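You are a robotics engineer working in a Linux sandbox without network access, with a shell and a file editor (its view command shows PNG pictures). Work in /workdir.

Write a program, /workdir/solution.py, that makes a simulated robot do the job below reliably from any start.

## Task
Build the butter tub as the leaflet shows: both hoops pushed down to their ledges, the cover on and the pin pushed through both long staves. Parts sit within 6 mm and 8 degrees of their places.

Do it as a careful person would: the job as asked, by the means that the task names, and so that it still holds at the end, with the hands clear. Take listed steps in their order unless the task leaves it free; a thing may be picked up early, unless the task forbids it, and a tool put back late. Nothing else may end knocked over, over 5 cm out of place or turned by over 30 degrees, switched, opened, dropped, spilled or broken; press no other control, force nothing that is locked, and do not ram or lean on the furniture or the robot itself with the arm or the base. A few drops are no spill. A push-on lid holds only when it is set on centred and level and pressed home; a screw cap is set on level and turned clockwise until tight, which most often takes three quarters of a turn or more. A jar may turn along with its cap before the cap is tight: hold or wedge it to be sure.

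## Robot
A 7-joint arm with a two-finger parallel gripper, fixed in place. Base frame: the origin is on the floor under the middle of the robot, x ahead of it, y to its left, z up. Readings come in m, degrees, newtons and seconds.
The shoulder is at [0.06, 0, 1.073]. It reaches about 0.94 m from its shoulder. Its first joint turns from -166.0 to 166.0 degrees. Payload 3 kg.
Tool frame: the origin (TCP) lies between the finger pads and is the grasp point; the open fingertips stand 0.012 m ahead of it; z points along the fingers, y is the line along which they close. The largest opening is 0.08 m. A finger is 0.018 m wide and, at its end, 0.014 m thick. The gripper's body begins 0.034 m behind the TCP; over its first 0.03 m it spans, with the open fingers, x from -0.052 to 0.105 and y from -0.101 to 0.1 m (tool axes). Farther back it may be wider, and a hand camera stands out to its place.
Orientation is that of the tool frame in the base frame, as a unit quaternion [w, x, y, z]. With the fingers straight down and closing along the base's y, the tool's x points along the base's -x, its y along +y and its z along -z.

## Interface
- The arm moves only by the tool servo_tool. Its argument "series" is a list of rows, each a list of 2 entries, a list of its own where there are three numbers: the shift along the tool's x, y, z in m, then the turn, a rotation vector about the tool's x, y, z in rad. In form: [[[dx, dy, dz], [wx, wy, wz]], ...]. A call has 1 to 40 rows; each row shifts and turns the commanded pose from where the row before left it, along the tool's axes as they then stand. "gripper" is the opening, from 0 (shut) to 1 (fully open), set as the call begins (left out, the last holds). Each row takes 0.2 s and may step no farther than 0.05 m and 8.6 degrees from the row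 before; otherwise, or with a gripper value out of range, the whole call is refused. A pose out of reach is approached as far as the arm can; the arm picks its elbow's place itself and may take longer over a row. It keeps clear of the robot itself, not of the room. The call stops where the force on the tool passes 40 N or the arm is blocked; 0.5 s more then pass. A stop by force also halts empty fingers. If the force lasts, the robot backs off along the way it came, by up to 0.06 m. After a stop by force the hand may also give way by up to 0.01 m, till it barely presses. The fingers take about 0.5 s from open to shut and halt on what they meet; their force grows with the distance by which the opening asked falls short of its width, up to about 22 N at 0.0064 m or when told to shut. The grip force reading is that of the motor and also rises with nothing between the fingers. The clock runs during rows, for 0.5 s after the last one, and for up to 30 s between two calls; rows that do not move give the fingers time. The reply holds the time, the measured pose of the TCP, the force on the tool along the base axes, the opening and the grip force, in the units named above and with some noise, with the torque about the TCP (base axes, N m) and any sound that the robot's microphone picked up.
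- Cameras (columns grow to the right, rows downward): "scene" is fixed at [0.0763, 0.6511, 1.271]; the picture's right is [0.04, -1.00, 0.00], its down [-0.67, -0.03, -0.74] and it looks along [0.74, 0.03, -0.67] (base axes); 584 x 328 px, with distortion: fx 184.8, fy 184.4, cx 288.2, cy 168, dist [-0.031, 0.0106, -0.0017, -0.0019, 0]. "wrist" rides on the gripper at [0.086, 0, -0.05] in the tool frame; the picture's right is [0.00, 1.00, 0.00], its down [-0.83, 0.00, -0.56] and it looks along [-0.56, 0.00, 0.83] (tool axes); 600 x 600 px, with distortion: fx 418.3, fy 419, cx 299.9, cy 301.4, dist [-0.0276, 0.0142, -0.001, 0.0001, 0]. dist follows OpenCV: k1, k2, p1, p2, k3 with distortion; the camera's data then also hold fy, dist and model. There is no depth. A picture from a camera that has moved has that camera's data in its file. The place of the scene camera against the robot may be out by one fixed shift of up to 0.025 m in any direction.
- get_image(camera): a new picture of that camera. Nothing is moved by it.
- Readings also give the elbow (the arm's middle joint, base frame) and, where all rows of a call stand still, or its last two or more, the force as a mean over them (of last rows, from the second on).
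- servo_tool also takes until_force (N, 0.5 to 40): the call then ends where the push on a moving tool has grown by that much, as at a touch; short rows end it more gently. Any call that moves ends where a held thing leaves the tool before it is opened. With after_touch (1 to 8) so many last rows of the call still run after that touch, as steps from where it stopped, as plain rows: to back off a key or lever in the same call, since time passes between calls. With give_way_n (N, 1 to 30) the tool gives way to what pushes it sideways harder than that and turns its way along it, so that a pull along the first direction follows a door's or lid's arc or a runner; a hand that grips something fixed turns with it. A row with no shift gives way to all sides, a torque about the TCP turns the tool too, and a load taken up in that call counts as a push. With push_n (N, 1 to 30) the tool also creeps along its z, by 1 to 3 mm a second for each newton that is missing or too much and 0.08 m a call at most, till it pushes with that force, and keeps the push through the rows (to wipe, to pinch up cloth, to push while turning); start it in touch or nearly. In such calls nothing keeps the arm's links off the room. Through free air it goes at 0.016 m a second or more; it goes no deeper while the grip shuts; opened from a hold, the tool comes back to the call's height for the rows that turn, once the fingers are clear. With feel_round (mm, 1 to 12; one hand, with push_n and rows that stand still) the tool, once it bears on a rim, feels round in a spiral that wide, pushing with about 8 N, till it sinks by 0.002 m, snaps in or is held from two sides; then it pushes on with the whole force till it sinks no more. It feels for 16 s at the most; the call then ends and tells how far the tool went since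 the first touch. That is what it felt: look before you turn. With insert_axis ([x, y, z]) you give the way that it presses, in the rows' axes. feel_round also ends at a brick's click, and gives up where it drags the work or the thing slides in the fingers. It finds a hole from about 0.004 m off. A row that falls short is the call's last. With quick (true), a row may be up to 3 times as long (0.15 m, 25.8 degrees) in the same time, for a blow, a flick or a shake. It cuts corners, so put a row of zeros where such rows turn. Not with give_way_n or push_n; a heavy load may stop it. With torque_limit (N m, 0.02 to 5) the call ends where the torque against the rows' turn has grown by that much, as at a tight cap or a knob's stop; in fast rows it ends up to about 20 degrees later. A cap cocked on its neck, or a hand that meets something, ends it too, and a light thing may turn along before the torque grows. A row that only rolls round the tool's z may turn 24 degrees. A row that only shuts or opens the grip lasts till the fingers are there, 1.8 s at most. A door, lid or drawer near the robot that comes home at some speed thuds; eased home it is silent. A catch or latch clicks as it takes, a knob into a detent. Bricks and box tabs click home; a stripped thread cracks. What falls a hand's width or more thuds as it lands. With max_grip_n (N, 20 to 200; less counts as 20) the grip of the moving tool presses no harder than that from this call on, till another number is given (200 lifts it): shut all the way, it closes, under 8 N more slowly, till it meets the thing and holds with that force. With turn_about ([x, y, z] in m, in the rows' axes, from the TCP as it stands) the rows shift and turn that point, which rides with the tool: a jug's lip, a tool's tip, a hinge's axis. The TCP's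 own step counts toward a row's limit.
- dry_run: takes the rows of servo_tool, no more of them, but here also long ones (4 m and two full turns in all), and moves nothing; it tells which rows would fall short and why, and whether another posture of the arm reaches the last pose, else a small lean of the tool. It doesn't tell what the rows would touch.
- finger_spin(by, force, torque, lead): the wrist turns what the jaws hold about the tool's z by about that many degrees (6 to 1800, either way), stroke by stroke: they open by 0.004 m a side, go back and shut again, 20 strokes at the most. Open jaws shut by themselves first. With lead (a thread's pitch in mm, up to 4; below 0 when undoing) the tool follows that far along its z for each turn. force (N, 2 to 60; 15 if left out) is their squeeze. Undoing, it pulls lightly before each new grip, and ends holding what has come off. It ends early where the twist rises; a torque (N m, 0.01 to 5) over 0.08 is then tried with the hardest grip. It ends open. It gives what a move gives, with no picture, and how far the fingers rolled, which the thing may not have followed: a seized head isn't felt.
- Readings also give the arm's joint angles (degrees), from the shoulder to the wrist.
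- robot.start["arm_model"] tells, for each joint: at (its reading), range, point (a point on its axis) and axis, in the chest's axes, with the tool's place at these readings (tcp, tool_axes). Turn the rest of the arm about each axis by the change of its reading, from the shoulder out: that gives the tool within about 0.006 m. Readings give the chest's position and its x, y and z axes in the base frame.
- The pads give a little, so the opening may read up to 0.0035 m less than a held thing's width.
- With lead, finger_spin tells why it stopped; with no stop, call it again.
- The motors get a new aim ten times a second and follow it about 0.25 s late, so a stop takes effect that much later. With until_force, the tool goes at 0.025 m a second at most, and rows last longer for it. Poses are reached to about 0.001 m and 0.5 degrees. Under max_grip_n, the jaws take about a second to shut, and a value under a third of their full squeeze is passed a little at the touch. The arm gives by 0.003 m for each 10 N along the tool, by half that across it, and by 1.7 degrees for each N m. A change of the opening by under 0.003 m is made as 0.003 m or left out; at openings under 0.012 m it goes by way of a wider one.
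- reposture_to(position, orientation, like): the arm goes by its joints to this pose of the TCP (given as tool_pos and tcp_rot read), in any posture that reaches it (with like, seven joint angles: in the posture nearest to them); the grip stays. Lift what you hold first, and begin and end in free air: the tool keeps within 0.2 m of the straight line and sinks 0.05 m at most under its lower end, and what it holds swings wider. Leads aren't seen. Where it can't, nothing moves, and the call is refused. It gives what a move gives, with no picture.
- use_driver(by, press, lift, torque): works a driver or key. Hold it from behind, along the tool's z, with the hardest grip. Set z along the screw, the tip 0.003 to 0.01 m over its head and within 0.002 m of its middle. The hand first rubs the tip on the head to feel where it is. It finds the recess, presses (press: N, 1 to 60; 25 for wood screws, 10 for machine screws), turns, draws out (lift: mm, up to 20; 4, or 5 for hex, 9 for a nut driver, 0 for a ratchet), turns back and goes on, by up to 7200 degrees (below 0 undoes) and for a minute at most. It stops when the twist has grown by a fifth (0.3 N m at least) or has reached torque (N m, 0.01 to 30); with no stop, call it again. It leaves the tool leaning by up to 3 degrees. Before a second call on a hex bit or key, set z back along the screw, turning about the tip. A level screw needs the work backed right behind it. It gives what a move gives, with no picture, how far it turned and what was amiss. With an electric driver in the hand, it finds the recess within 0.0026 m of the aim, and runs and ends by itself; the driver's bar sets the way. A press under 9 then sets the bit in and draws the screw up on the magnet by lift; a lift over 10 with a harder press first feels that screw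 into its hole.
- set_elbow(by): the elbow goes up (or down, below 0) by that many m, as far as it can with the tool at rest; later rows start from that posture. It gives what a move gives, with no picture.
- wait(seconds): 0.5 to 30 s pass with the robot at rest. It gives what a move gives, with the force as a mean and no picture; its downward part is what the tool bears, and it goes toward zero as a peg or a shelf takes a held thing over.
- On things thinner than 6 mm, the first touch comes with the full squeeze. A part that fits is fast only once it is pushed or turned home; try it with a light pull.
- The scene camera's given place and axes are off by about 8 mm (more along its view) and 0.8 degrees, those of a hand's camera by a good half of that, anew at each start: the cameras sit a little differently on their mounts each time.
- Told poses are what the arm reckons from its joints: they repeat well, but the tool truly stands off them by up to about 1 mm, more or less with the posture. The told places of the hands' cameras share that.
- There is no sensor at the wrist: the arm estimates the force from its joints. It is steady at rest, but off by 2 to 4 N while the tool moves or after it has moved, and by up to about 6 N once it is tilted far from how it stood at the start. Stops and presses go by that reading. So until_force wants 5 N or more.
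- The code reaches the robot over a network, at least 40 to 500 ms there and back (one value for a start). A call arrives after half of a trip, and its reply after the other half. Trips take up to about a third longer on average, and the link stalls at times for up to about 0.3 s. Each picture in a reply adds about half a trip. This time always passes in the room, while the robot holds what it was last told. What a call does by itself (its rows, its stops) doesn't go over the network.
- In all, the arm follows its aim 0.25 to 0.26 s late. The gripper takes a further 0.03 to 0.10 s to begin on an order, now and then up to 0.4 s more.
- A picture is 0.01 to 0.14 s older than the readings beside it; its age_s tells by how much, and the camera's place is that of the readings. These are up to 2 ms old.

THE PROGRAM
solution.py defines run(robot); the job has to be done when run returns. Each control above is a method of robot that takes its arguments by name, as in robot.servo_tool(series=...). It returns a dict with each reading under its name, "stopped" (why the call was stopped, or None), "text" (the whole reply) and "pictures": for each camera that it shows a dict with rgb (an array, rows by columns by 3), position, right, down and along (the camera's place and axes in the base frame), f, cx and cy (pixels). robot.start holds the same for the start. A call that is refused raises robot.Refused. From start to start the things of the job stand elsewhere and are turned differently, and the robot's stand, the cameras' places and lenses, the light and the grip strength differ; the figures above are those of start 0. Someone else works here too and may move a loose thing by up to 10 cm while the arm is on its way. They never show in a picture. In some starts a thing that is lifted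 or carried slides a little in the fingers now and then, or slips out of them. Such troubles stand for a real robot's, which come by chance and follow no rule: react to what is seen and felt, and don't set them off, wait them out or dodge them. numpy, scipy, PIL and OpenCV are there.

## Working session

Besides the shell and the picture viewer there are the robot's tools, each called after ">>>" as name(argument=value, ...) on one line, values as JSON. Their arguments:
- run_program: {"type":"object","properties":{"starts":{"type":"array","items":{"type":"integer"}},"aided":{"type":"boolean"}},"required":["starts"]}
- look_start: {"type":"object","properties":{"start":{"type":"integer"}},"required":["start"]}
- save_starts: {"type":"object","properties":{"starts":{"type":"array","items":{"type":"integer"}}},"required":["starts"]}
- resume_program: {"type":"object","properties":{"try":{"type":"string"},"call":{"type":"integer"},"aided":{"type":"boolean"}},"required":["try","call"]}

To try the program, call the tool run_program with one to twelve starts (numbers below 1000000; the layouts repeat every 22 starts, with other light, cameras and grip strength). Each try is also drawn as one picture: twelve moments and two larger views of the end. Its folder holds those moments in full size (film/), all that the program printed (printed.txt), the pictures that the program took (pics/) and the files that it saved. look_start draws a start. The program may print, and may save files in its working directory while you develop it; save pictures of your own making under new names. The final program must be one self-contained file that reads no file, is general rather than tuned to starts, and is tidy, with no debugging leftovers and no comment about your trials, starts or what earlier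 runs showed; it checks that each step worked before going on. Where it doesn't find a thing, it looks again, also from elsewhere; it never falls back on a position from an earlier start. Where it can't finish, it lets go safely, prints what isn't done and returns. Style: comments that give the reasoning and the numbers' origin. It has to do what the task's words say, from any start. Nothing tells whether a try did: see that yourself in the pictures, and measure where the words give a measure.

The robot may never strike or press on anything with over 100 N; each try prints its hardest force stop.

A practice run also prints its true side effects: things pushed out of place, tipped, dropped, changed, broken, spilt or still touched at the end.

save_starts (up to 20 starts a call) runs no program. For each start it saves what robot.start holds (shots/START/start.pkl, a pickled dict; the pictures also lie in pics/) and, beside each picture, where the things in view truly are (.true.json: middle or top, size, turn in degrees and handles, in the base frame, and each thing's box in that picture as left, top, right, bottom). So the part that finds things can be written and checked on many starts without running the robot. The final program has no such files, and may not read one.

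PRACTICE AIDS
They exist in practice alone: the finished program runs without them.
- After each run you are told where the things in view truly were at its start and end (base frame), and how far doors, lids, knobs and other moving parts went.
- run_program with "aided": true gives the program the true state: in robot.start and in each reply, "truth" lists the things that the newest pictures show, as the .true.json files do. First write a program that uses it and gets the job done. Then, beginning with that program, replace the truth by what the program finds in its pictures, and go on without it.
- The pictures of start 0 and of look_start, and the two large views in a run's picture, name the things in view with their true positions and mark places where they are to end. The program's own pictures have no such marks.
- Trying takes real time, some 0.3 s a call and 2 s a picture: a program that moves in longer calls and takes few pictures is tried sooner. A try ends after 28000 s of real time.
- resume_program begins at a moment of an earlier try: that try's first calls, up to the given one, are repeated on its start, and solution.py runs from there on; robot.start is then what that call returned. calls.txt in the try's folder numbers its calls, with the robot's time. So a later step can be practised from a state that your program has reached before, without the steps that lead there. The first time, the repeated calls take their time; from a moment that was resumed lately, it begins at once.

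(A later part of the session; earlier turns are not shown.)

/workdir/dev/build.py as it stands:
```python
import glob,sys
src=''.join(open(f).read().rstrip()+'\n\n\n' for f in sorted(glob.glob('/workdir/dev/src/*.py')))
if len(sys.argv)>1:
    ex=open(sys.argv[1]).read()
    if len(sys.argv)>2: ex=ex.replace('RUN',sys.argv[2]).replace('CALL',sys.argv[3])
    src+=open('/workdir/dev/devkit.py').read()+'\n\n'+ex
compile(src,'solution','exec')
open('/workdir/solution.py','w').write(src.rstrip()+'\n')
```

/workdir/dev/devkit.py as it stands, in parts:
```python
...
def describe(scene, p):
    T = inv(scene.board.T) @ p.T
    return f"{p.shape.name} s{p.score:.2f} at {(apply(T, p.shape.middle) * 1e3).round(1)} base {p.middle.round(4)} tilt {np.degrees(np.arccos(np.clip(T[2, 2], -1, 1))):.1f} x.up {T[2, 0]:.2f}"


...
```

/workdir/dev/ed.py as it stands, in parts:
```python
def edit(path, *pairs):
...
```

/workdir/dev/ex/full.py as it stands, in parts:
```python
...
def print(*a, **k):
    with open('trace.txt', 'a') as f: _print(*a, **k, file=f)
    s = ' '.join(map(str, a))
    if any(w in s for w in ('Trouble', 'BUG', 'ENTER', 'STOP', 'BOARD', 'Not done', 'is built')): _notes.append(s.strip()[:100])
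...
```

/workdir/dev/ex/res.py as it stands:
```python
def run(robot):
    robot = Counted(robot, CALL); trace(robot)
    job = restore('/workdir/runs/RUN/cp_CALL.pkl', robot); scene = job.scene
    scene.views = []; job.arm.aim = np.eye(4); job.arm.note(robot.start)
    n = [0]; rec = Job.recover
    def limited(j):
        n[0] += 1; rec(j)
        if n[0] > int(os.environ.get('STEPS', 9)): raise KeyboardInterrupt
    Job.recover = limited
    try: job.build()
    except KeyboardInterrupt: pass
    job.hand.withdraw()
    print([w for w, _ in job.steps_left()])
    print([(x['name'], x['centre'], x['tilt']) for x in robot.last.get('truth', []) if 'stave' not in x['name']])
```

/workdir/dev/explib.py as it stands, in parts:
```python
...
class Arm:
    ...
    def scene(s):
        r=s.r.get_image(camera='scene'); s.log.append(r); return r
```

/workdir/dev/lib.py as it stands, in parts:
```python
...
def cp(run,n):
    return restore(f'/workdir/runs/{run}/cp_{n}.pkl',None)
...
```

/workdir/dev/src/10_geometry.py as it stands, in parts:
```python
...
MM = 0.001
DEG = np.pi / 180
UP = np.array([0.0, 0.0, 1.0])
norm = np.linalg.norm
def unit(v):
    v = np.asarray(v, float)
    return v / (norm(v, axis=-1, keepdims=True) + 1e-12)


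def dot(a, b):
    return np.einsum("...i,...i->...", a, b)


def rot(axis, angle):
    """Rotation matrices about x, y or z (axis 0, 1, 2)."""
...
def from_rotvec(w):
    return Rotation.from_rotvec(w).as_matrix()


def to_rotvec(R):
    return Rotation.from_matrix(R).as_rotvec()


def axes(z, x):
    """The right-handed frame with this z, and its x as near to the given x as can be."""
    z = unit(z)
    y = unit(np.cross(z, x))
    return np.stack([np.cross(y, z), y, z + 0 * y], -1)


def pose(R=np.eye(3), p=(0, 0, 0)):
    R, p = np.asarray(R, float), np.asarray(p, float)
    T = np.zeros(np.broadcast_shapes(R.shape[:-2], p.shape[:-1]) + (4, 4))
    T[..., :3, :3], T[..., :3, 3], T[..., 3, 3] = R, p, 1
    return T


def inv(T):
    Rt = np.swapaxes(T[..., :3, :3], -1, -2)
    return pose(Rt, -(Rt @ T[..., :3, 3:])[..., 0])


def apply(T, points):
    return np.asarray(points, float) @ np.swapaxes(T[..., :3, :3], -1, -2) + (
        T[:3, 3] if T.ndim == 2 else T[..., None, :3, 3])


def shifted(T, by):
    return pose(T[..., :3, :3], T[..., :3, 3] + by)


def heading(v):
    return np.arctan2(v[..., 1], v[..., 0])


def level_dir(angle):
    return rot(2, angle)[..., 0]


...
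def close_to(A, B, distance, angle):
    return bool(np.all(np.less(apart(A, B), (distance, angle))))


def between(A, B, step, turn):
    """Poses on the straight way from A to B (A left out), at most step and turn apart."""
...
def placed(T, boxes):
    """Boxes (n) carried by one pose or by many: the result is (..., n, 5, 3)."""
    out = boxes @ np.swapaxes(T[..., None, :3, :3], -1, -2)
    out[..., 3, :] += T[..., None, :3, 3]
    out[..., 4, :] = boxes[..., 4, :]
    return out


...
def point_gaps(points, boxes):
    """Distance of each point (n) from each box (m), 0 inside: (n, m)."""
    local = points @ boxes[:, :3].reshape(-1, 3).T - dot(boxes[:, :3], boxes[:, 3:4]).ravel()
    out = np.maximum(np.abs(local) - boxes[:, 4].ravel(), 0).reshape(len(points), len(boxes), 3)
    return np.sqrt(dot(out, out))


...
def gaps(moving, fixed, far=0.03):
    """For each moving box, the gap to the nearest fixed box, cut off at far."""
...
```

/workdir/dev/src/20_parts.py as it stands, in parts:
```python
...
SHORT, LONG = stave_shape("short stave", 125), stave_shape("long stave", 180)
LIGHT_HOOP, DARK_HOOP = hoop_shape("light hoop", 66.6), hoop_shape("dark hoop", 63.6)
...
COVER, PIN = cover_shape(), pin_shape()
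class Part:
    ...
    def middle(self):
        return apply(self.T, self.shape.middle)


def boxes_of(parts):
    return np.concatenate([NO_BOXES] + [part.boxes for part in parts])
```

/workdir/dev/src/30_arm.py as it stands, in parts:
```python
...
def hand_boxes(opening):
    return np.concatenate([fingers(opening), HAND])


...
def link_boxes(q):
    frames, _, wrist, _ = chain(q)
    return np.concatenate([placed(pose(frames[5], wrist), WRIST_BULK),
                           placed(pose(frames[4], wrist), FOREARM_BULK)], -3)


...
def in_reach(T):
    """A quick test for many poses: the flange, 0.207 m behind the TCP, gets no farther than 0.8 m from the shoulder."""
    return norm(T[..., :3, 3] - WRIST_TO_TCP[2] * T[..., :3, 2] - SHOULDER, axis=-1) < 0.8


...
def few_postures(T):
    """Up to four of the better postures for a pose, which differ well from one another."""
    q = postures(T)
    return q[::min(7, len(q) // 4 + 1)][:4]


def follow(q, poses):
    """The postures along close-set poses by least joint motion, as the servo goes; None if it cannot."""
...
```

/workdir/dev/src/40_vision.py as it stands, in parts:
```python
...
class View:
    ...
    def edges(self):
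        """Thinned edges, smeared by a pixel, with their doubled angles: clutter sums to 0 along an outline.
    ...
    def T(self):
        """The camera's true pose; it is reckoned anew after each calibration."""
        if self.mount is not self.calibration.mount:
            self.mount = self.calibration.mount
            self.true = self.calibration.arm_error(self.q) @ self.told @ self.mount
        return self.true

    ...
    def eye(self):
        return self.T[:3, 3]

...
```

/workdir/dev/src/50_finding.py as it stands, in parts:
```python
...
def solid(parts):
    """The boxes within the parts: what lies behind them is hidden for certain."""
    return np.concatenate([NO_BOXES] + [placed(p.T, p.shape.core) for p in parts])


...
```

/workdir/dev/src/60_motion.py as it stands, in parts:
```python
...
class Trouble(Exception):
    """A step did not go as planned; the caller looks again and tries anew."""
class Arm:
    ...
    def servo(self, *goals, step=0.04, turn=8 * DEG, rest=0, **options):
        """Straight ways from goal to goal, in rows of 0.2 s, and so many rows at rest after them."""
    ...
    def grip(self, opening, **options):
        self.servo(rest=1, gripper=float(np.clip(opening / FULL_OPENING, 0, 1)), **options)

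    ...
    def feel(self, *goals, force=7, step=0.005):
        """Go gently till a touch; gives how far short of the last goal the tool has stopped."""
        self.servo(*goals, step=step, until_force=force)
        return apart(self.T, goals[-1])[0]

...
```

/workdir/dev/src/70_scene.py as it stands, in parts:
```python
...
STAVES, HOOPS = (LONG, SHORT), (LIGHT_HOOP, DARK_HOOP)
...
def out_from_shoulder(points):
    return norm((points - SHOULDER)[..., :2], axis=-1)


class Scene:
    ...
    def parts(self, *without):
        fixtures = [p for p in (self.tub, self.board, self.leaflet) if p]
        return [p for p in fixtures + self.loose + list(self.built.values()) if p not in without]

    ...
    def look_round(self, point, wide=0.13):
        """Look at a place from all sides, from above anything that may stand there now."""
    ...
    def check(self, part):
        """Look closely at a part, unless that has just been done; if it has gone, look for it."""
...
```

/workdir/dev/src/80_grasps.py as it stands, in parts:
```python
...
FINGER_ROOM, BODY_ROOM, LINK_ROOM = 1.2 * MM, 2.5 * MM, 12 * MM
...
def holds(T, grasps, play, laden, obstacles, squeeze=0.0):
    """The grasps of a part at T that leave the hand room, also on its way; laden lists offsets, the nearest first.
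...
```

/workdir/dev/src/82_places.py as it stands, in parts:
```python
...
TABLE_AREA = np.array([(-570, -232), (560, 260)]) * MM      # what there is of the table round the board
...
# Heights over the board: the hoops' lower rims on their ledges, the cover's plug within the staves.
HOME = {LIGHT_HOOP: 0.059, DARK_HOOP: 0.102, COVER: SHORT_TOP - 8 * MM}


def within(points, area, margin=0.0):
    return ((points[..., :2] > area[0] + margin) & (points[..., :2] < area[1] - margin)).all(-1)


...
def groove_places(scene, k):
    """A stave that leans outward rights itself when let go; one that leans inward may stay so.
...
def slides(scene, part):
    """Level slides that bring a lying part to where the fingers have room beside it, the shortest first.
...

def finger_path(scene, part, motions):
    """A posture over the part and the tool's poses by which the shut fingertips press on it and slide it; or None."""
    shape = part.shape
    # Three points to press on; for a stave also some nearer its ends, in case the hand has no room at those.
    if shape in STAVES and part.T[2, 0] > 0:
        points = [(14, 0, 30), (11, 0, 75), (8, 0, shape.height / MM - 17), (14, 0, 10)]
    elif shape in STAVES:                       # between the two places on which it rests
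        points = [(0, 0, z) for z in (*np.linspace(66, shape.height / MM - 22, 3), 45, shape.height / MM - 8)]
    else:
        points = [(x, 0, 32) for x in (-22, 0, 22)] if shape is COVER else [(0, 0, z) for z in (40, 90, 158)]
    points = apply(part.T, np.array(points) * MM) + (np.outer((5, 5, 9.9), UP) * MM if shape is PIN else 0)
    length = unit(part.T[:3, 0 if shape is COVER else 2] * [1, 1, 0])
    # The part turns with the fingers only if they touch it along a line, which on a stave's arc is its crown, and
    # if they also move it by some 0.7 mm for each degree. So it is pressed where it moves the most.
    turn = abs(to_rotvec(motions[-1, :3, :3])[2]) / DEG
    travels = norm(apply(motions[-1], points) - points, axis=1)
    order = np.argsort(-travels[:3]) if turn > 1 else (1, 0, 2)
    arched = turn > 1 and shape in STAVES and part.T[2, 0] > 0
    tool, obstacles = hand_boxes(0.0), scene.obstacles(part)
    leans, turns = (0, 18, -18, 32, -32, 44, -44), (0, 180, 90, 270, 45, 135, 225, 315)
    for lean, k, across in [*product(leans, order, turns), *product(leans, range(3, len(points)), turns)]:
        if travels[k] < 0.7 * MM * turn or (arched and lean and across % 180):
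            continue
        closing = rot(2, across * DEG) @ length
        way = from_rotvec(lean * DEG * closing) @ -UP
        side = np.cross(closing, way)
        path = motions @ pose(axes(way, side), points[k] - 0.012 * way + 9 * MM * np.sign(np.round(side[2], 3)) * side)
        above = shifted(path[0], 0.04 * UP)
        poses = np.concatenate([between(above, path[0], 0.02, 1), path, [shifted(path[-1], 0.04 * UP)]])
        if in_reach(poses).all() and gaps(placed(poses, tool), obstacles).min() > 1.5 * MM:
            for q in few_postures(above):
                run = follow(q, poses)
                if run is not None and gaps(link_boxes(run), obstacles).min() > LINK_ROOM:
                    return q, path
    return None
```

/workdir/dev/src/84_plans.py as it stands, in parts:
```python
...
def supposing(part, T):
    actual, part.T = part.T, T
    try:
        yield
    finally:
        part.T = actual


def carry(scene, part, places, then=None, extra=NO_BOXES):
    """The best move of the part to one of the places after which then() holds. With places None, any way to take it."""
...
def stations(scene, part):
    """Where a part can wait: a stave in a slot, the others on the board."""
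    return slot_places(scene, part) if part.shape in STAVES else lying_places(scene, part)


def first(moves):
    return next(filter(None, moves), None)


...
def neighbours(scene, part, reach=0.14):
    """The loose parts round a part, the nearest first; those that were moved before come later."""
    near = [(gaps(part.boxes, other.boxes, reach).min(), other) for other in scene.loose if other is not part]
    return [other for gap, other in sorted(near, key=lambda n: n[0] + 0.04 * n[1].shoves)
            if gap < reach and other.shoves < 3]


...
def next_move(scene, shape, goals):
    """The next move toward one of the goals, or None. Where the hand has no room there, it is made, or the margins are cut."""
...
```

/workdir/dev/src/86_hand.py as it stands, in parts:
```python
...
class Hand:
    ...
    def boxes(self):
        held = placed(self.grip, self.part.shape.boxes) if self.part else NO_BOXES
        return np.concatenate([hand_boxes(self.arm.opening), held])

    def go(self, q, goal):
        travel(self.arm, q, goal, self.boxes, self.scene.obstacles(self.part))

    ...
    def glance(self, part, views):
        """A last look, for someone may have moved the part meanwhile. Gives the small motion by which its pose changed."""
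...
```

```bash
cd /workdir/dev && cat src/60_motion.py; cat cov.py
```

```text
# ------------------------------------------------------------------ moving the arm


class Trouble(Exception):
    """A step did not go as planned; the caller looks again and tries anew."""


class Arm:
    """The robot's controls in terms of true poses in the base frame."""

    def __init__(self, robot):
        self.robot = robot
        self.calibration = Calibration()
        self.aim = self.error = np.eye(4)
        self.note(robot.start)

    def note(self, reply):
        w, x, y, z = reply["tcp_rot"]
        self.q = np.array(reply["joint angles"]) * DEG
        commanded, self.error = inv(self.error) @ self.aim, self.calibration.arm_error(self.q)
        self.aim = self.error @ commanded
        self.T = self.error @ pose(Rotation.from_quat([x, y, z, w]).as_matrix(), reply["tool_pos"])
        self.opening = reply["finger_gap"]
        self.force = np.array(reply.get("mean force", reply["force"]))
        self.stopped = reply["stopped"]
        # Rows count from the commanded pose, which the tool follows to within 1 mm and 0.5 degrees.
        if self.stopped or not close_to(self.aim, self.T, 1.6 * MM, 0.8 * DEG):
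            self.aim = self.T

    def call(self, control, aim, **arguments):
        try:
            reply = getattr(self.robot, control)(**arguments)
        except self.robot.Refused as refusal:
            raise Trouble(f"{control} was refused: {refusal}") from refusal
        self.aim = aim
        self.note(reply)

    def servo(self, *goals, step=0.04, turn=8 * DEG, rest=0, **options):
        """Straight ways from goal to goal, in rows of 0.2 s, and so many rows at rest after them."""
        way = [self.aim]
        for goal in goals:
            way += list(between(way[-1], goal, step, turn))
        way = np.array(way + way[-1:] * rest)
        moves = inv(way[:-1]) @ way[1:]
        rows = np.stack([moves[:, :3, 3], to_rotvec(moves[:, :3, :3])], 1).round(7).tolist()
        for first in range(0, len(rows), 40):
            self.call("servo_tool", way[min(first + 40, len(rows))], series=rows[first:first + 40], **options)
            if self.stopped:
                break

    def grip(self, opening, **options):
        self.servo(rest=1, gripper=float(np.clip(opening / FULL_OPENING, 0, 1)), **options)

    def swing(self, q):
        """Go by the joints; False if the arm stops or picks a posture of its own.

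        Pieces of 80 degrees at most keep the tool on the way that was checked; refused ones are halved.
        """
        longest = 80 * DEG
        while True:
            pieces = np.ceil(np.abs((q - self.q) * [1, 1, 1, 1, 1, 1, 0.5]).max() / longest + 1e-9)
            via = self.q + (q - self.q) / pieces
            T = tool_pose(via)
            x, y, z, w = Rotation.from_matrix(T[:3, :3]).as_quat().tolist()
            try:
                self.call("reposture_to", self.error @ T, position=T[:3, 3].tolist(), orientation=[w, x, y, z],
                          like=(via / DEG).tolist())
            except Trouble:
                if longest < 15 * DEG:
                    raise
                longest /= 2
                continue
            as_asked = not self.stopped and np.abs(self.q - via).max() < 0.5 * longest
            if pieces == 1 or not as_asked:
                return as_asked

    def feel(self, *goals, force=7, step=0.005):
        """Go gently till a touch; gives how far short of the last goal the tool has stopped."""
        self.servo(*goals, step=step, until_force=force)
        return apart(self.T, goals[-1])[0]

    def picture(self, with_fingers=False):
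        # A picture may be 0.14 s older than its readings, so the hand has to be at rest.
        self.servo(rest=1)
        return View(self.robot.get_image(camera="wrist")["pictures"]["wrist"], self.calibration, self.q,
                    None if with_fingers else self.opening)


def room_on_way(q, tool, obstacles, far=0.03):
    """The least gap of the tool's boxes and the wrist's links over a run of postures."""
    boxes = np.concatenate([placed(tool_pose(q), tool), link_boxes(q)], -3)
    return gaps(boxes, obstacles, far).min() if clears_pole(q).all() else -far


def joint_line(a, b):
    n = int(np.ceil(np.abs(b - a).max() / (4 * DEG))) + 2
    return np.linspace(a, b, n)


def straight_way(q, goal, tool, obstacles, margin):
    """The postures of a straight servo move if it keeps the margin, or half the gap at its ends; else None."""
    way = follow(q, between(tool_pose(q), goal, 0.02, 8 * DEG))
    if way is None:
        return None
    ends = room_on_way(np.array([q, way[-1]]), tool, obstacles, 0.04)
    return way if room_on_way(way, tool, obstacles) >= min(margin, ends / 2, ends - 0.5 * MM) else None


def ways_up(q, tool, obstacles):
    """Postures that a straight move up from q reaches, lowest first; far out it also draws the hand in."""
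    T = tool_pose(q)
    inward = unit((SHOULDER - T[:3, 3]) * [1, 1, 0])
    found = [q]
    for rise in (0.03, 0.06, 0.09, 0.12, 0.15, 0.19, 0.24, 0.3):
        for pull in (0, 0.35, 0.8, -0.4):
            way = straight_way(q, shifted(T, rise * (UP + pull * inward)), tool, obstacles, 0.01)
            if way is not None and room_on_way(way[-1], tool, obstacles) > 0.01:
                found.append(way[-1])
                break
    return found


def route(start, goal, tool, obstacles, leeway=8 * DEG):
    """A clear way between two postures: [] for a straight move, else the postures between which to swing.

    A straight move will do if it leaves elbow and wrist within the leeway of the goal's.
    """
    way = straight_way(start, tool_pose(goal), tool, obstacles, 0.02)
    if way is not None and np.abs(way[-1] - goal)[3:].max() < leeway:
        return []
    ups, downs = ways_up(start, tool, obstacles), ways_up(goal, tool, obstacles)
    # The lower the way, the less far a part falls if it slips.
    pairs = sorted(product(ups, downs), key=lambda pair: norm(chain(np.array(pair))[3][:, 2] - SHOULDER[2] + 0.35))
    # The way may also lead through postures with the hand high and drawn in: over its start, midway, over its goal.
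    over = [np.array([heading(chain(q)[3] - SHOULDER), -10 * DEG, 0, 95 * DEG, 0, 85 * DEG, q[6]]) for q in (start, goal)]
    routes = [[up, *vias, down] for vias in ([], [np.mean(over, 0)], over[:1], over[1:], over)
              for up, down in (pairs[::-1] if vias else pairs)]

    @lru_cache(maxsize=None)
    def leg_room(a, b):
        return room_on_way(joint_line(np.array(a), np.array(b)), tool, obstacles, 0.05)

    def room(stops):
        return min(leg_room(tuple(a), tuple(b)) for a, b in zip(stops, stops[1:]))

    stops = next((stops for stops in routes if room(stops) > 0.028), None) or max(routes, key=room)
    return stops if room(stops) > 0.015 else None


def travel(arm, q, goal, tool, obstacles):
    """Bring the tool to the goal pose in about the posture q. If the arm goes its own way, the rest is planned anew."""
    for leeway in (8 * DEG, 45 * DEG, np.pi, None):
        stops = leeway and route(arm.q, q, tool, obstacles, leeway)
        if stops is None:
            raise Trouble("no clear way for the arm")
        if stops and np.abs(stops[0] - arm.q).max() > 1e-6:
            arm.servo(tool_pose(stops[0]))
        if all(not arm.stopped and arm.swing(stop) for stop in stops[1:]) or arm.stopped:
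            break
    if not arm.stopped and not close_to(arm.T, goal, 1.5 * MM, 1 * DEG):
        arm.servo(goal)
    if arm.stopped or apart(arm.T, goal)[0] > 6 * MM:
        raise Trouble(f"the arm did not get there: {arm.stopped}")


def viewpoints(arm, eye, target, tool, obstacles, rolls=None):
    """Postures that put the camera at the eye, looking at the target, the nearest first."""
    look = unit(target - eye)
    base = axes(look, np.cross(eye - SHOULDER, UP))
    found = []
    for roll in np.arange(-180, 180, 20) * DEG if rolls is None else rolls:
        T = pose(base @ rot(2, roll), eye) @ inv(CAMERA)
        q = postures(T)
        if len(q):
            cost = posture_cost(q) + 0.5 * np.abs((q - arm.q) * [1, 1, 1, 1, 1, 1, 0.6]).max(1)
            found.append((cost.min(), q[cost.argmin()], T))
    found.sort(key=lambda f: f[0])
    return (f for f in found if room_on_way(f[1], tool, obstacles) > 0.02)


def look(arm, eye, target, obstacles, rolls=None):
    """Take a picture from about this eye: nearer the robot or higher where it has to be. None if there is no way."""
    tool = hand_boxes(arm.opening)
    inward = unit((SHOULDER - eye) * [1, 1, 0])
    for pull, rise in ((0, 0), (0, 0.04), (0.05, 0), (0.05, 0.06), (0.1, 0), (0.1, 0.1), (0.16, 0.03), (0.24, 0.03)):
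        for _, (_, q, T) in zip(range(2), viewpoints(arm, eye + pull * inward + rise * UP, target, tool, obstacles, rolls)):
            try:
                travel(arm, q, T, tool, obstacles)
            except Trouble:
                continue
            return arm.picture()
    return None


# coverage of lying staves: can the planner get at them?
from lib import *
from scipy.optimize import minimize
def settle(s,shape,x,y,yaw,flat):
    base=pose(rot(2,yaw),(x,y,0))@resting(shape,flat); m=apply(base,shape.middle)
    pts=np.concatenate([shape.points, apply(np.eye(4),np.array([(0,yy,zz) for yy in np.linspace(-.017,.017,5) for zz in np.linspace(0,shape.height,25)]))])
    def T_of(a): 
        R=rot(2,yaw)@rot(1,a[0])@rot(0,a[1])@rot(2,-yaw); return pose(R,m-R@m)@base
    def lift(a):
        P=apply(T_of(a),pts); g=np.where(within(P,BOARD_AREA),0,-0.01); return (g-P[:,2]).max()
    best=min(product(np.arange(-9,9.1,0.5)*DEG,np.arange(-24,24.1,2)*DEG),key=lift)
    return s.board.T@shifted(T_of(best),lift(best)*UP)
def last_stave_scene(run):
    L=sorted(int(f.split('_')[-1][:-4]) for f in glob.glob(f'/workdir/runs/{run}/cp_*.pkl'))
    for n in L:
        j=cp(run,n)
        if len(j.scene.built)>=9: return n
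if __name__=='__main__':
    rng=np.random.default_rng(int(sys.argv[1])); runs=sys.argv[3:]; N=int(sys.argv[2])
    at={r:last_stave_scene(r) for r in runs}
    for it in range(N):
        run=runs[it%len(runs)]; s=cp(run,at[run]).scene; s.loose=[p for p in s.loose if p.shape is not SHORT]
        while True:
            x,y,yaw,flat=rng.uniform(-.56,-.05),rng.uniform(-.2,.18),rng.uniform(0,2*np.pi),rng.random()<.5
            part=Part(SHORT,settle(s,SHORT,x,y,yaw,flat),0.8)
            if gaps(part.boxes,np.concatenate([s.board.boxes[1:],boxes_of(s.parts(s.board))])).min()>0.002: break
        if os.environ.get('ONLY') and str(it) not in os.environ['ONLY'].split(','): continue
        s.loose.append(part); k=[k for k in range(10) if k not in s.built][0]; goals=groove_places(s,k); log=[]; t=time.time()
        ok=False
        for step in range(6):
            mv=next_move(s,SHORT,goals)
            if not mv: break
            e=apply(inv(s.board.T),apply(mv.end,mv.part.shape.middle))*1e3
            log.append(('' if mv.part is part else mv.part.shape.name+' ')+('carry' if mv.plan else 'slide')+'(%.0f,%.0f)'%tuple(e[:2]))
            if mv.plan and mv.part is part and (mv.plan[1].place.name is not None or not mv.plan[1].place.lying): ok=True; break
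            if not mv.plan: s.slides.append(mv.end)
            mv.part.T=mv.end
        sh=apply(inv(s.board.T),SHOULDER)
        print(it,'ok  ' if ok else 'FAIL',run[4:],'(%.0f,%.0f) yaw %.0f flat %d reach %.2f'%(x*1e3,y*1e3,yaw/DEG,flat,np.hypot(x-sh[0],y-sh[1])),' '.join(log),'%.0fs'%(time.time()-t),flush=True)
```

```bash
cd /workdir/dev && cat > e1.py <<'EOF'
from ed import edit
edit('src/82_places.py',
("""def finger_path(scene, part, motions):
""","""def fingertips_at(point, line, across, lean):
    \"\"\"The tool with its fingertips' lowest edge at a point, closing at an angle across a level line and leaning (degrees).\"\"\"
    closing = rot(2, across * DEG) @ line
    way = from_rotvec(lean * DEG * closing) @ -UP
    side = np.cross(closing, way)
    return pose(axes(way, side), point - 0.012 * way + 9 * MM * np.sign(np.round(side[2], 3)) * side)


def posture_over(path, obstacles):
    \"\"\"A posture from which the shut fingers can come down to a path, follow it and rise again; or None.\"\"\"
    above = shifted(path[0], 0.04 * UP)
    poses = np.concatenate([between(above, path[0], 0.02, 1), path, [shifted(path[-1], 0.04 * UP)]])
    if in_reach(poses).all() and gaps(placed(poses, hand_boxes(0.0)), obstacles).min() > 1.5 * MM:
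        for q in few_postures(above):
            run = follow(q, poses)
            if run is not None and gaps(link_boxes(run), obstacles).min() > LINK_ROOM:
                return q
    return None


def sliding_path(scene, part, motions):
"""),
(("    tool, obstacles = hand_boxes(0.0), scene.obstacles(part)\n    leans, turns","                    return q, path\n    return None"),
"""    obstacles = scene.obstacles(part)
    for lean, k, across in [*product(LEANS, order, TURNS), *product(LEANS, range(3, len(points)), TURNS)]:
        if travels[k] >= 0.7 * MM * turn and not (arched and lean and across % 180):
            path = motions @ fingertips_at(points[k], length, across, lean)
            q = posture_over(path, obstacles)
            if q is not None:
                return q, path
    return None


def nudges(scene, part):
    \"\"\"Straight, level pushes that take a part from among its neighbours, the best first. How it then lies is seen afterwards.\"\"\"
    shape, board, others = part.shape, scene.board, scene.parts(part)
    ways = level_dir(np.r_[np.arange(0, 360, 22.5) * DEG + heading(board.T[:3, 0]), heading(part.T[:3, 2]) + (0, np.pi)])
    steps = np.concatenate([d * MM * ways for d in (20, 45, 80, 130)])
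    # Pushed at its end it may veer, so it keeps off the table's edges. It may brush what lies, but not what stands.
    steps = steps[within(apply(inv(board.T), part.middle + steps), TABLE_AREA, 0.05)]
    standing = np.concatenate([scene.clutter, boxes_of(p for p in others if p is scene.tub or p.middle[2] > scene.floor + 0.05)])
    for own, fixed, enough, give in ((shape.core, solid(others), MM, 1.5 * MM), (shape.boxes, standing, 8 * MM, 0.5 * MM)):
        least = min(gaps(placed(part.T, own), fixed).min(), enough) - give
        for share in np.linspace(0.1, 1, 10):
            steps = steps[gaps(placed(shifted(part.T, share * steps), own), fixed).min(1) > least]
    ends, middles = placed(shifted(part.T, steps), shape.boxes), part.middle + steps
    near = [p.boxes for p in scene.loose if p is not part] + list(board.boxes[1:3, None])
    cost = (sum(np.exp(-np.maximum(gaps(ends, boxes, 0.06).min(1), 0) / 0.015) for boxes in near) + 3 * norm(steps, axis=1)
            + 6 * np.maximum(0, out_from_shoulder(middles) - 0.64) + 15 * np.maximum(0, 0.15 - norm(middles - scene.tub.middle, axis=1)))
    return steps[np.argsort(cost)]


def nudging_path(scene, part, step):
    \"\"\"A posture and the tool's poses by which the shut fingers push a part in line with its middle; or None.\"\"\"
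    way, obstacles = unit(step), scene.obstacles(part)
    points = apply(part.T, part.shape.points) - part.middle
    points = points[np.abs(points @ np.cross(UP, way)) < 0.012]
    rear = points[points @ way < (points @ way).min() + 0.012]
    backs = np.arange(-0.01, 0.06, 0.001)
    for lean, depth, across in product(LEANS, np.array([10, 7, 4.5]) * MM, TURNS):
        tool = fingertips_at(part.middle + (rear @ way).min() * way + (rear[:, 2].max() - depth) * UP, way, across, lean)
        starts = shifted(tool, -backs[:, None] * way)
        clear = gaps(placed(starts, hand_boxes(0.0)), part.boxes).min(1) > NUDGE_GAP
        if clear[-1]:
            path = shifted(starts[clear.argmax()], np.linspace(0, 1, 13)[:, None] * (step + NUDGE_GAP * way))
            q = posture_over(path, obstacles)
            if q is not None and gaps(placed(shifted(path[0], np.outer((0.01, 0.02, 0.04), UP)), hand_boxes(0.0)), part.boxes).min() > MM:
                return q, path
    return None"""),
("""HOME = {LIGHT_HOOP""","""HOME = {LIGHT_HOOP"""),
("""

def within(points""","""# How the shut fingers may lean and turn on a lying part, in degrees, and how far behind it they come down to push it.
LEANS, TURNS = (0, 18, -18, 32, -32, 44, -44), (0, 180, 90, 270, 45, 135, 225, 315)
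NUDGE_GAP = 3 * MM


def within(points"""),
)
EOF
cat ed.py; grep -n "scene.slides\|finger_path\|self.slides" src/*.py cov.py devkit.py
```

```text
def edit(path, *pairs):
    s=open('/workdir/dev/'+path).read()
    for old,new in pairs:
        if isinstance(old,tuple):
            i=s.index(old[0]); j=s.index(old[1],i) if old[1] else len(s); s=s[:i]+new+s[j:]
        else:
            assert old in s,(path,old); s=s.replace(old,new)
    open('/workdir/dev/'+path,'w').write(s)
src/70_scene.py:39:        self.slides = []            # the poses to which parts were to be slid and which are not tried again
src/82_places.py:228:def finger_path(scene, part, motions):
src/84_plans.py:46:    refused = list(scene.slides)
src/84_plans.py:48:        if len(refused) > len(scene.slides) + 60:
src/84_plans.py:53:            if good and finger_path(scene, part, motions):
src/86_hand.py:254:        self.scene.slides.append(move.end)
src/86_hand.py:255:        found = finger_path(self.scene, part, move.motions)
src/90_job.py:28:        self.scene.slides = self.scene.slides[-1:]
```

```bash
cd /workdir/dev && cp -r src /tmp/src_before_nudge && python - <<'EOF'
s=open('e1.py').read()
s=s.replace('''"                    return q, path\\n    return None"),''','None),')
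s=s.replace('''("""HOME = {LIGHT_HOOP""","""HOME = {LIGHT_HOOP"""),\n''','')
s+='''
edit('src/70_scene.py',
("        self.slides = []            # the poses to which parts were to be slid and which are not tried again\\n",
 "        self.slides = []            # from and to which poses parts were to be slid or pushed; none is made twice\\n"))
edit('src/84_plans.py',
(("class Move:","@contextmanager"),
\'\'\'@dataclass
class Move:
    """A part to be carried by a plan (the holds to take it and to set it down), slid by a run of motions, or pushed by a step."""

    part: Part
    end: np.ndarray
    plan: list = None
    motions: np.ndarray = None
    sinks: bool = False
    step: np.ndarray = None


\'\'\'),
("return plan and Move(part, plan)","return plan and Move(part, part.T, plan)"),
("            return Move(part, plan)","            return Move(part, plan[1].T, plan)"),
(("def slide(scene, part, then):","def stations("),
\'\'\'def lies(part):
    return part.shape is COVER or (part.shape not in HOOPS and abs(part.T[2, 2]) < 0.5)


def among(T, poses):
    return any(close_to(T, other, 0.015, 14 * DEG) for other in poses)


def slide(scene, part, then):
    """The shortest slide of a lying part after which then() holds."""
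    refused = [end for _, end in scene.slides]
    for motions, end, sinks in slides(scene, part) if lies(part) else ():
        if len(refused) > len(scene.slides) + 60:
            break
        if not among(end, refused):
            with supposing(part, end):
                good = then()
            if good and sliding_path(scene, part, motions):
                return Move(part, end, motions=motions, sinks=sinks)
            refused.append(end)
    return None


def nudge(scene, part):
    """The best push for a lying part. It is less sure in its outcome than a slide, but also moves a part that is wedged."""
    for step in nudges(scene, part)[:20] if lies(part) else ():
        end = shifted(part.T, step)
        if not among(end, [end for _, end in scene.slides]) and nudging_path(scene, part, step):
            return Move(part, end, step=step)
    return None


\'\'\'),
("""    shut_in = [part for part in parts if not carry(scene, part, None)] or parts
""","""    shut_in = [part for part in parts if not carry(scene, part, None)] or parts
    for part in shut_in:        # after two slides that have left it where it was, pushes and slides take turns
        in_vain = sum(among(part.T, [start]) for start, _ in scene.slides)
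        if in_vain and in_vain % 2 == 0:
            yield nudge(scene, part)
"""),
("""    yield from map(slide_to_the_open, shut_in)
""","""    yield from map(slide_to_the_open, shut_in)
    for part in shut_in + [other for part in shut_in for other in neighbours(scene, part, 0.01)]:
        yield nudge(scene, part)
"""),
("by sliding it, or by taking its neighbours away","by sliding or pushing it, or by taking its neighbours away"))
edit('src/86_hand.py',
(("    def slide(self, move, views):","        arm.feel(shifted(path[0], -7 * MM * UP), force=6, step=0.004)\\n        height = arm.T[2, 3] - path[0, 2, 3]"),
\'\'\'    def come_over(self, move, found, views):
        """Bring the shut fingers over the start of the path that was found for a slide or a push; gives that path."""
        self.scene.slides.append((move.part.T, move.end))
        if not found:
            raise Trouble(f"the fingers cannot get at the {move.part.shape.name} to move it")
        q, path = found
        self.arm.grip(0)
        self.go(q, shifted(path[0], 0.04 * UP))
        self.glance(move.part, views)
        return path

    def nudge(self, move, views):
        """Set the shut fingers down behind a lying part and push it, till it is there or meets something."""
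        arm, part, way = self.arm, move.part, unit(move.step)
        path = self.come_over(move, nudging_path(self.scene, part, move.step), views)
        if arm.feel(path[0]) < 2 * MM:
            arm.feel(path[-1])
            part.T = shifted(part.T, max(0, dot(arm.T[:3, 3] - path[0, :3, 3], way) - NUDGE_GAP) * way)
        arm.feel(shifted(arm.T, 0.04 * UP - NUDGE_GAP * way), force=15)
        self.scene.look_round(part.middle)

    def slide(self, move, views):
        """Press the shut fingertips on a lying part, whose pads grip better than wood on wood, and slide it."""
        arm, part = self.arm, move.part
        path = self.come_over(move, sliding_path(self.scene, part, move.motions), views)
\'\'\'),
("""        arm.servo(shifted(arm.T, 0.04 * UP))


def held_pose""","""        arm.servo(shifted(arm.T, 0.04 * UP))
        self.scene.check(part)


def held_pose"""))
edit('src/90_job.py',
("""            hand.slide(move, views)
            scene.check(part)
            return None
""","""            return hand.slide(move, views) if move.step is None else hand.nudge(move, views)
"""))
edit('devkit.py',
("'slide %.0f' % (to_rotvec(move.motions[-1, :3, :3])[2] / DEG) if pl is None","'NUDGE' if move.step is not None else 'slide %.0f' % (to_rotvec(move.motions[-1, :3, :3])[2] / DEG) if pl is None"),
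("    for p in job.scene.parts():\\n","    job.scene.slides = [x if isinstance(x, tuple) else (np.eye(4), x) for x in job.scene.slides]\\n    for p in job.scene.parts():\\n"))
edit('cov.py',("s.slides.append(mv.end)","s.slides.append((mv.part.T,mv.end))"),("('carry' if mv.plan else 'slide')","('carry' if mv.plan else 'slide' if mv.step is None else 'nudge')"))
'''
open('e1.py','w').write(s)
EOF
python e1.py && cat > t4.py <<'EOF'
from lib import *
job=cp('043_start252',1570); s=job.scene
for p in s.loose:
    if p.shape is SHORT:
        print(describe(s,p)); t=time.time()
        st=nudges(s,p); print((st@s.board.T[:3,:3]*1e3).round(), time.time()-t)
        for step in st[:6]:
            t=time.time(); f=nudging_path(s,p,step); print(f and (inv(s.board.T)@f[1][0])[:3].round(3).tolist(), time.time()-t)
t=time.time(); mv=next_move(s,SHORT,groove_places(s,7)); print(describe(s,mv.part),mv.step@s.board.T[:3,:3],time.time()-t)
EOF
python t4.py
```

```text
short stave s0.71 at [-194.5  -61.     6.5] base [0.3419 0.4912 0.7362] tilt 93.9 x.up -1.00
[[45. -7.  0.]
 [20. -3.  0.]
 [20.  0.  0.]
 [18.  8. -0.]
 [45.  0.  0.]] 0.012448310852050781
None 0.36391329765319824
None 0.35106658935546875
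[[-0.707, 0.707, 0.0, -0.277], [0.707, 0.707, -0.0, -0.061], [-0.0, -0.0, -1.0, 0.022]] 0.03104996681213379
None 0.3404114246368408
None 0.34236645698547363
short stave s0.75 at [-176.6  -85.6   15. ] base [0.3371 0.4612 0.7446] tilt 92.8 x.up -0.79
[[ -20.   -0.   -0.]
 [ -20.   -0.   -0.]
 [  20.    0.    0.]
 [  20.    0.    0.]
 [ -45.   -0.   -0.]
 [ -45.   -0.   -0.]
 [  45.    0.    0.]
 [  45.    0.    0.]
 [ -80.   -0.   -0.]
 [ -80.   -0.   -0.]
 [-130.   -0.   -0.]
 [-130.   -0.   -0.]] 0.008470773696899414
[[-1.0, -0.001, 0.0, -0.1], [-0.001, 1.0, -0.0, -0.086], [-0.0, -0.0, -1.0, 0.031]] 0.014856815338134766
[[-1.0, 0.0, 0.0, -0.1], [-0.0, 1.0, -0.0, -0.086], [-0.0, -0.0, -1.0, 0.031]] 0.014808177947998047
[[-0.0, 1.0, 0.0, -0.26], [1.0, 0.0, -0.0, -0.086], [-0.0, 0.0, -1.0, 0.036]] 0.005449056625366211
[[-0.001, 1.0, 0.0, -0.26], [1.0, 0.001, -0.0, -0.086], [-0.0, 0.0, -1.0, 0.036]] 0.005330085754394531
[[-1.0, -0.001, 0.0, -0.1], [-0.001, 1.0, -0.0, -0.086], [-0.0, -0.0, -1.0, 0.031]] 0.015113592147827148
[[-1.0, 0.0, 0.0, -0.1], [-0.0, 1.0, -0.0, -0.086], [-0.0, -0.0, -1.0, 0.031]] 0.015026569366455078
short stave s0.75 at [-176.6  -85.6   15. ] base [0.3371 0.4612 0.7446] tilt 92.8 x.up -0.79 [-0.02 -0.   -0.  ] 4.725718259811401
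```

```bash
cd /workdir/dev && cat > e1.py <<'EOF'
from ed import edit
edit('src/82_places.py',
("for d in (20, 45, 80, 130)])","for d in (20, 45, 75, 110, 150)])"),
(("    ends, middles = placed(shifted(part.T, steps)","    return steps[np.argsort(cost)]"),
"""    near = np.concatenate([boxes_of(p for p in scene.loose if p is not part), board.boxes[1:]])
    outlines, middles = apply(shifted(part.T, steps), shape.points[::8]), part.middle + steps
    crowding = np.array([np.exp(-point_gaps(points, near).min(1) / 0.02).mean() for points in outlines])
    cost = (4 * crowding + 2 * norm(steps, axis=1) + 6 * np.maximum(0, out_from_shoulder(middles) - 0.64)
            + 15 * np.maximum(0, 0.15 - norm(middles - scene.tub.middle, axis=1)))
"""))
EOF
python e1.py; python t4.py
```

```text
short stave s0.71 at [-194.5  -61.     6.5] base [0.3419 0.4912 0.7362] tilt 93.9 x.up -1.00
[[45.  0.  0.]
 [45. -7.  0.]
 [20.  0.  0.]
 [20. -3.  0.]
 [18.  8. -0.]] 0.013600826263427734
None 0.3668959140777588
None 0.3617589473724365
[[-0.707, 0.707, 0.0, -0.277], [0.707, 0.707, -0.0, -0.061], [-0.0, -0.0, -1.0, 0.022]] 0.029773235321044922
None 0.3642125129699707
None 0.360593318939209
short stave s0.75 at [-176.6  -85.6   15. ] base [0.3371 0.4612 0.7446] tilt 92.8 x.up -0.79
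[[  45.    0.    0.]
 [  45.    0.    0.]
 [-150.   -0.   -0.]
 [-150.   -0.   -0.]
 [  20.    0.    0.]
 [  20.    0.    0.]
 [-110.   -0.   -0.]
 [-110.   -0.   -0.]
 [ -45.   -0.   -0.]
 [ -45.   -0.   -0.]
 [ -75.   -0.   -0.]
 [ -75.   -0.   -0.]
 [ -20.   -0.   -0.]
 [ -20.   -0.   -0.]] 0.010175943374633789
[[-0.0, 1.0, 0.0, -0.26], [1.0, 0.0, -0.0, -0.086], [-0.0, 0.0, -1.0, 0.036]] 0.007073879241943359
[[-0.001, 1.0, 0.0, -0.26], [1.0, 0.001, -0.0, -0.086], [-0.0, 0.0, -1.0, 0.036]] 0.007245063781738281
[[-1.0, 0.0, 0.0, -0.1], [-0.0, 1.0, -0.0, -0.086], [-0.0, -0.0, -1.0, 0.031]] 0.015887975692749023
[[-1.0, -0.001, 0.0, -0.1], [-0.001, 1.0, -0.0, -0.086], [-0.0, -0.0, -1.0, 0.031]] 0.015315532684326172
[[-0.001, 1.0, 0.0, -0.26], [1.0, 0.001, -0.0, -0.086], [-0.0, 0.0, -1.0, 0.036]] 0.0058019161224365234
[[-0.0, 1.0, 0.0, -0.26], [1.0, 0.0, -0.0, -0.086], [-0.0, 0.0, -1.0, 0.036]] 0.005642414093017578
short stave s0.75 at [-176.6  -85.6   15. ] base [0.3371 0.4612 0.7446] tilt 92.8 x.up -0.79 [0.045 0.    0.   ] 5.2232115268707275
```

```bash
cd /workdir/dev && python build.py ex/res.py 043_start252 1044
```

```text
(no output)
```

>>> resume_program(try="043_start252", call=1044, aided=true)

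```text
start 252: the program ran to its end; ended at 1966 s after 374 calls; force stops 0; side effects: none; picture: runs/044_start252/film.png
truly, at the start (base frame, m): long stave middle [0.227, 0.729, 0.744], turned 146.0 degrees; short stave middle [0.124, 0.68, 0.726], turned 59.0 degrees; short stave middle [0.343, 0.491, 0.736], turned 174.0 degrees; short stave middle [0.201, 0.554, 0.759], turned -160.0 degrees; short stave middle [0.443, 0.366, 0.761], turned -159.0 degrees; long stave middle [0.3, 0.746, 0.734], turned -34.0 degrees; short stave middle [0.302, 0.398, 0.759], turned 129.0 degrees; short stave middle [0.178, 0.591, 0.78], turned 50.0 degrees; short stave middle [0.143, 0.552, 0.793], turned -42.0 degrees; short stave middle [0.389, 0.654, 0.736], turned 81.0 degrees; light hoop middle [0.665, 0.29, 0.738], turned -45.0 degrees; dark hoop middle [0.718, -0.005, 0.738], turned 43.0 degrees; tub cover middle [0.765, 0.183, 0.746], turned 128.0 degrees; locking pin middle [0.523, 0.192, 0.738], turned -42.0 degrees; stave board middle [0.488, 0.361, 0.736], turned -45.0 degrees
truly, at the end (base frame, m): short stave middle [0.532, 0.335, 0.797], turned -82.0 degrees; short stave middle [0.386, 0.408, 0.736], turned 38.0 degrees; short stave middle [0.302, 0.626, 0.792], turned 135.0 degrees; long stave middle [0.48, 0.441, 0.825], turned 134.0 degrees; short stave middle [0.515, 0.457, 0.797], turned 99.0 degrees; short stave middle [0.462, 0.407, 0.797], turned 172.0 degrees; light hoop middle [0.665, 0.29, 0.738], turned -45.0 degrees; dark hoop middle [0.718, -0.005, 0.738], turned 43.0 degrees; tub cover middle [0.765, 0.183, 0.746], turned 128.0 degrees; locking pin middle [0.57, 0.137, 0.738], turned -15.0 degrees; stave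 board middle [0.488, 0.361, 0.736], turned -45.0 degrees; tub bottom middle [0.523, 0.396, 0.744], turned -45.0 degrees
]
[1318 t1830 c42] SEARCH 7 missing {} strays 0 UNSEEN [] UNTRUE []
[1318 t1830 c42] Trouble: the short stave was not where it had been seen
checkpoint 1318  t=1830 cpu=42
[1318 t1830 c43] MOVE short stave (-164,-56,10) up [0.99 0.1  0.11] -> slide -10 (-155,-78,7) cinf
   update short stave False s0.38 2 [0. 0. 0.] [0. 0. 0.]
   tub True s0.61 [ 0.2 -0.   0. ] [0. 0. 0.]
   tub True s0.62 [-0.  0.  0.] [-0.  0.  0.]
  TUB doubt [] 0:0.79(-0.9,1.7) 1:0.32(-5.2,-0.3) 2:0.75(-0.7,1.2) 3:0.38(-6.6,0.0) 4:0.66(-1.3,-1.1) 5:0.67(-1.0,0.1) 6:0.56(-0.9,-0.2) 9:0.74(-0.9,0.2)
   update short stave True s0.68 4 [-0.3  0.1  0.1] [0.1 0.2 0. ]
[1346 t1860 c46] SEARCH 7 missing {} strays 0 UNSEEN [] UNTRUE []
[1346 t1860 c46] Trouble: the short stave was not where it had been seen
checkpoint 1346  t=1860 cpu=46
[1346 t1860 c48] MOVE short stave (-164,-53,6) up [-1.    0.06 -0.07] -> slide -55 (-98,-97,6) cinf
   update short stave True s0.74 2 [-0.2 -0.5 -0.2] [-0.   0.   1.3]
   glance [ 0.   0.1 -0.4]
   feel short 6.8 F [-0.6  0.5  1.5] stopped in row 12: the force on the tool changed b
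   feel short 3.2 F [-0.5  3.9 12.2] None
   update short stave False s0.74 2 [0. 0. 0.] [0. 0. 0.]
   tub True s0.62 [-0.  -0.1  0. ] [ 0.   0.  -0.1]
   tub True s0.66 [-0.   0.1  0. ] [ 0.  -0.   0.1]
  TUB doubt [] 0:0.64(-1.0,1.3) 1:0.24(-0.1,0.0) 2:0.41(-1.0,-0.2) 3:0.33(-0.6,-1.5) 4:0.71(-1.3,-0.4) 5:0.78(-1.1,0.3) 6:0.72(-1.1,-0.1) 9:0.83(-1.0,0.1)
   update short stave False s0.74 6 [0. 0. 0.] [0. 0. 0.]
[1390 t1920 c52] SEARCH 7 missing {} strays 1 UNSEEN [] UNTRUE []
[1390 t1920 c52] Trouble: the short stave was not where it had been seen
checkpoint 1390  t=1920 cpu=52
[1390 t1920 c53] MOVE short stave (-113,-81,7) up [-0.99  0.07 -0.07] -> slide -38 (-102,-86,6) cinf
   update short stave True s0.87 2 [ 0.5 -0.3 -0.2] [ 0.  -0.2  0.4]
   glance [-0.   0.1 -0.1]
   feel short 7.6 F [-0.5  0.4  1.8] stopped in row 12: the force on the tool changed b
   feel short 3.3 F [ 3.7  2.4 10.8] None
   update short stave True s0.83 2 [  0.9 -11.6   0.5] [-6.4 -0.9  3.4]
checkpoint 1417  t=1961 cpu=54
['the staves', 'putting the light hoop on', 'pushing the light hoop down', 'putting the dark hoop on', 'pushing the dark hoop down', 'putting the cover on', 'putting the pin on']
[('light hoop', [0.665, 0.29, 0.738], 0), ('dark hoop', [0.718, -0.005, 0.738], 0), ('tub cover', [0.765, 0.183, 0.746], 0), ('locking pin', [0.57, 0.137, 0.738], 9), ('tub bottom', [0.523, 0.396, 0.744], 0)]
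```

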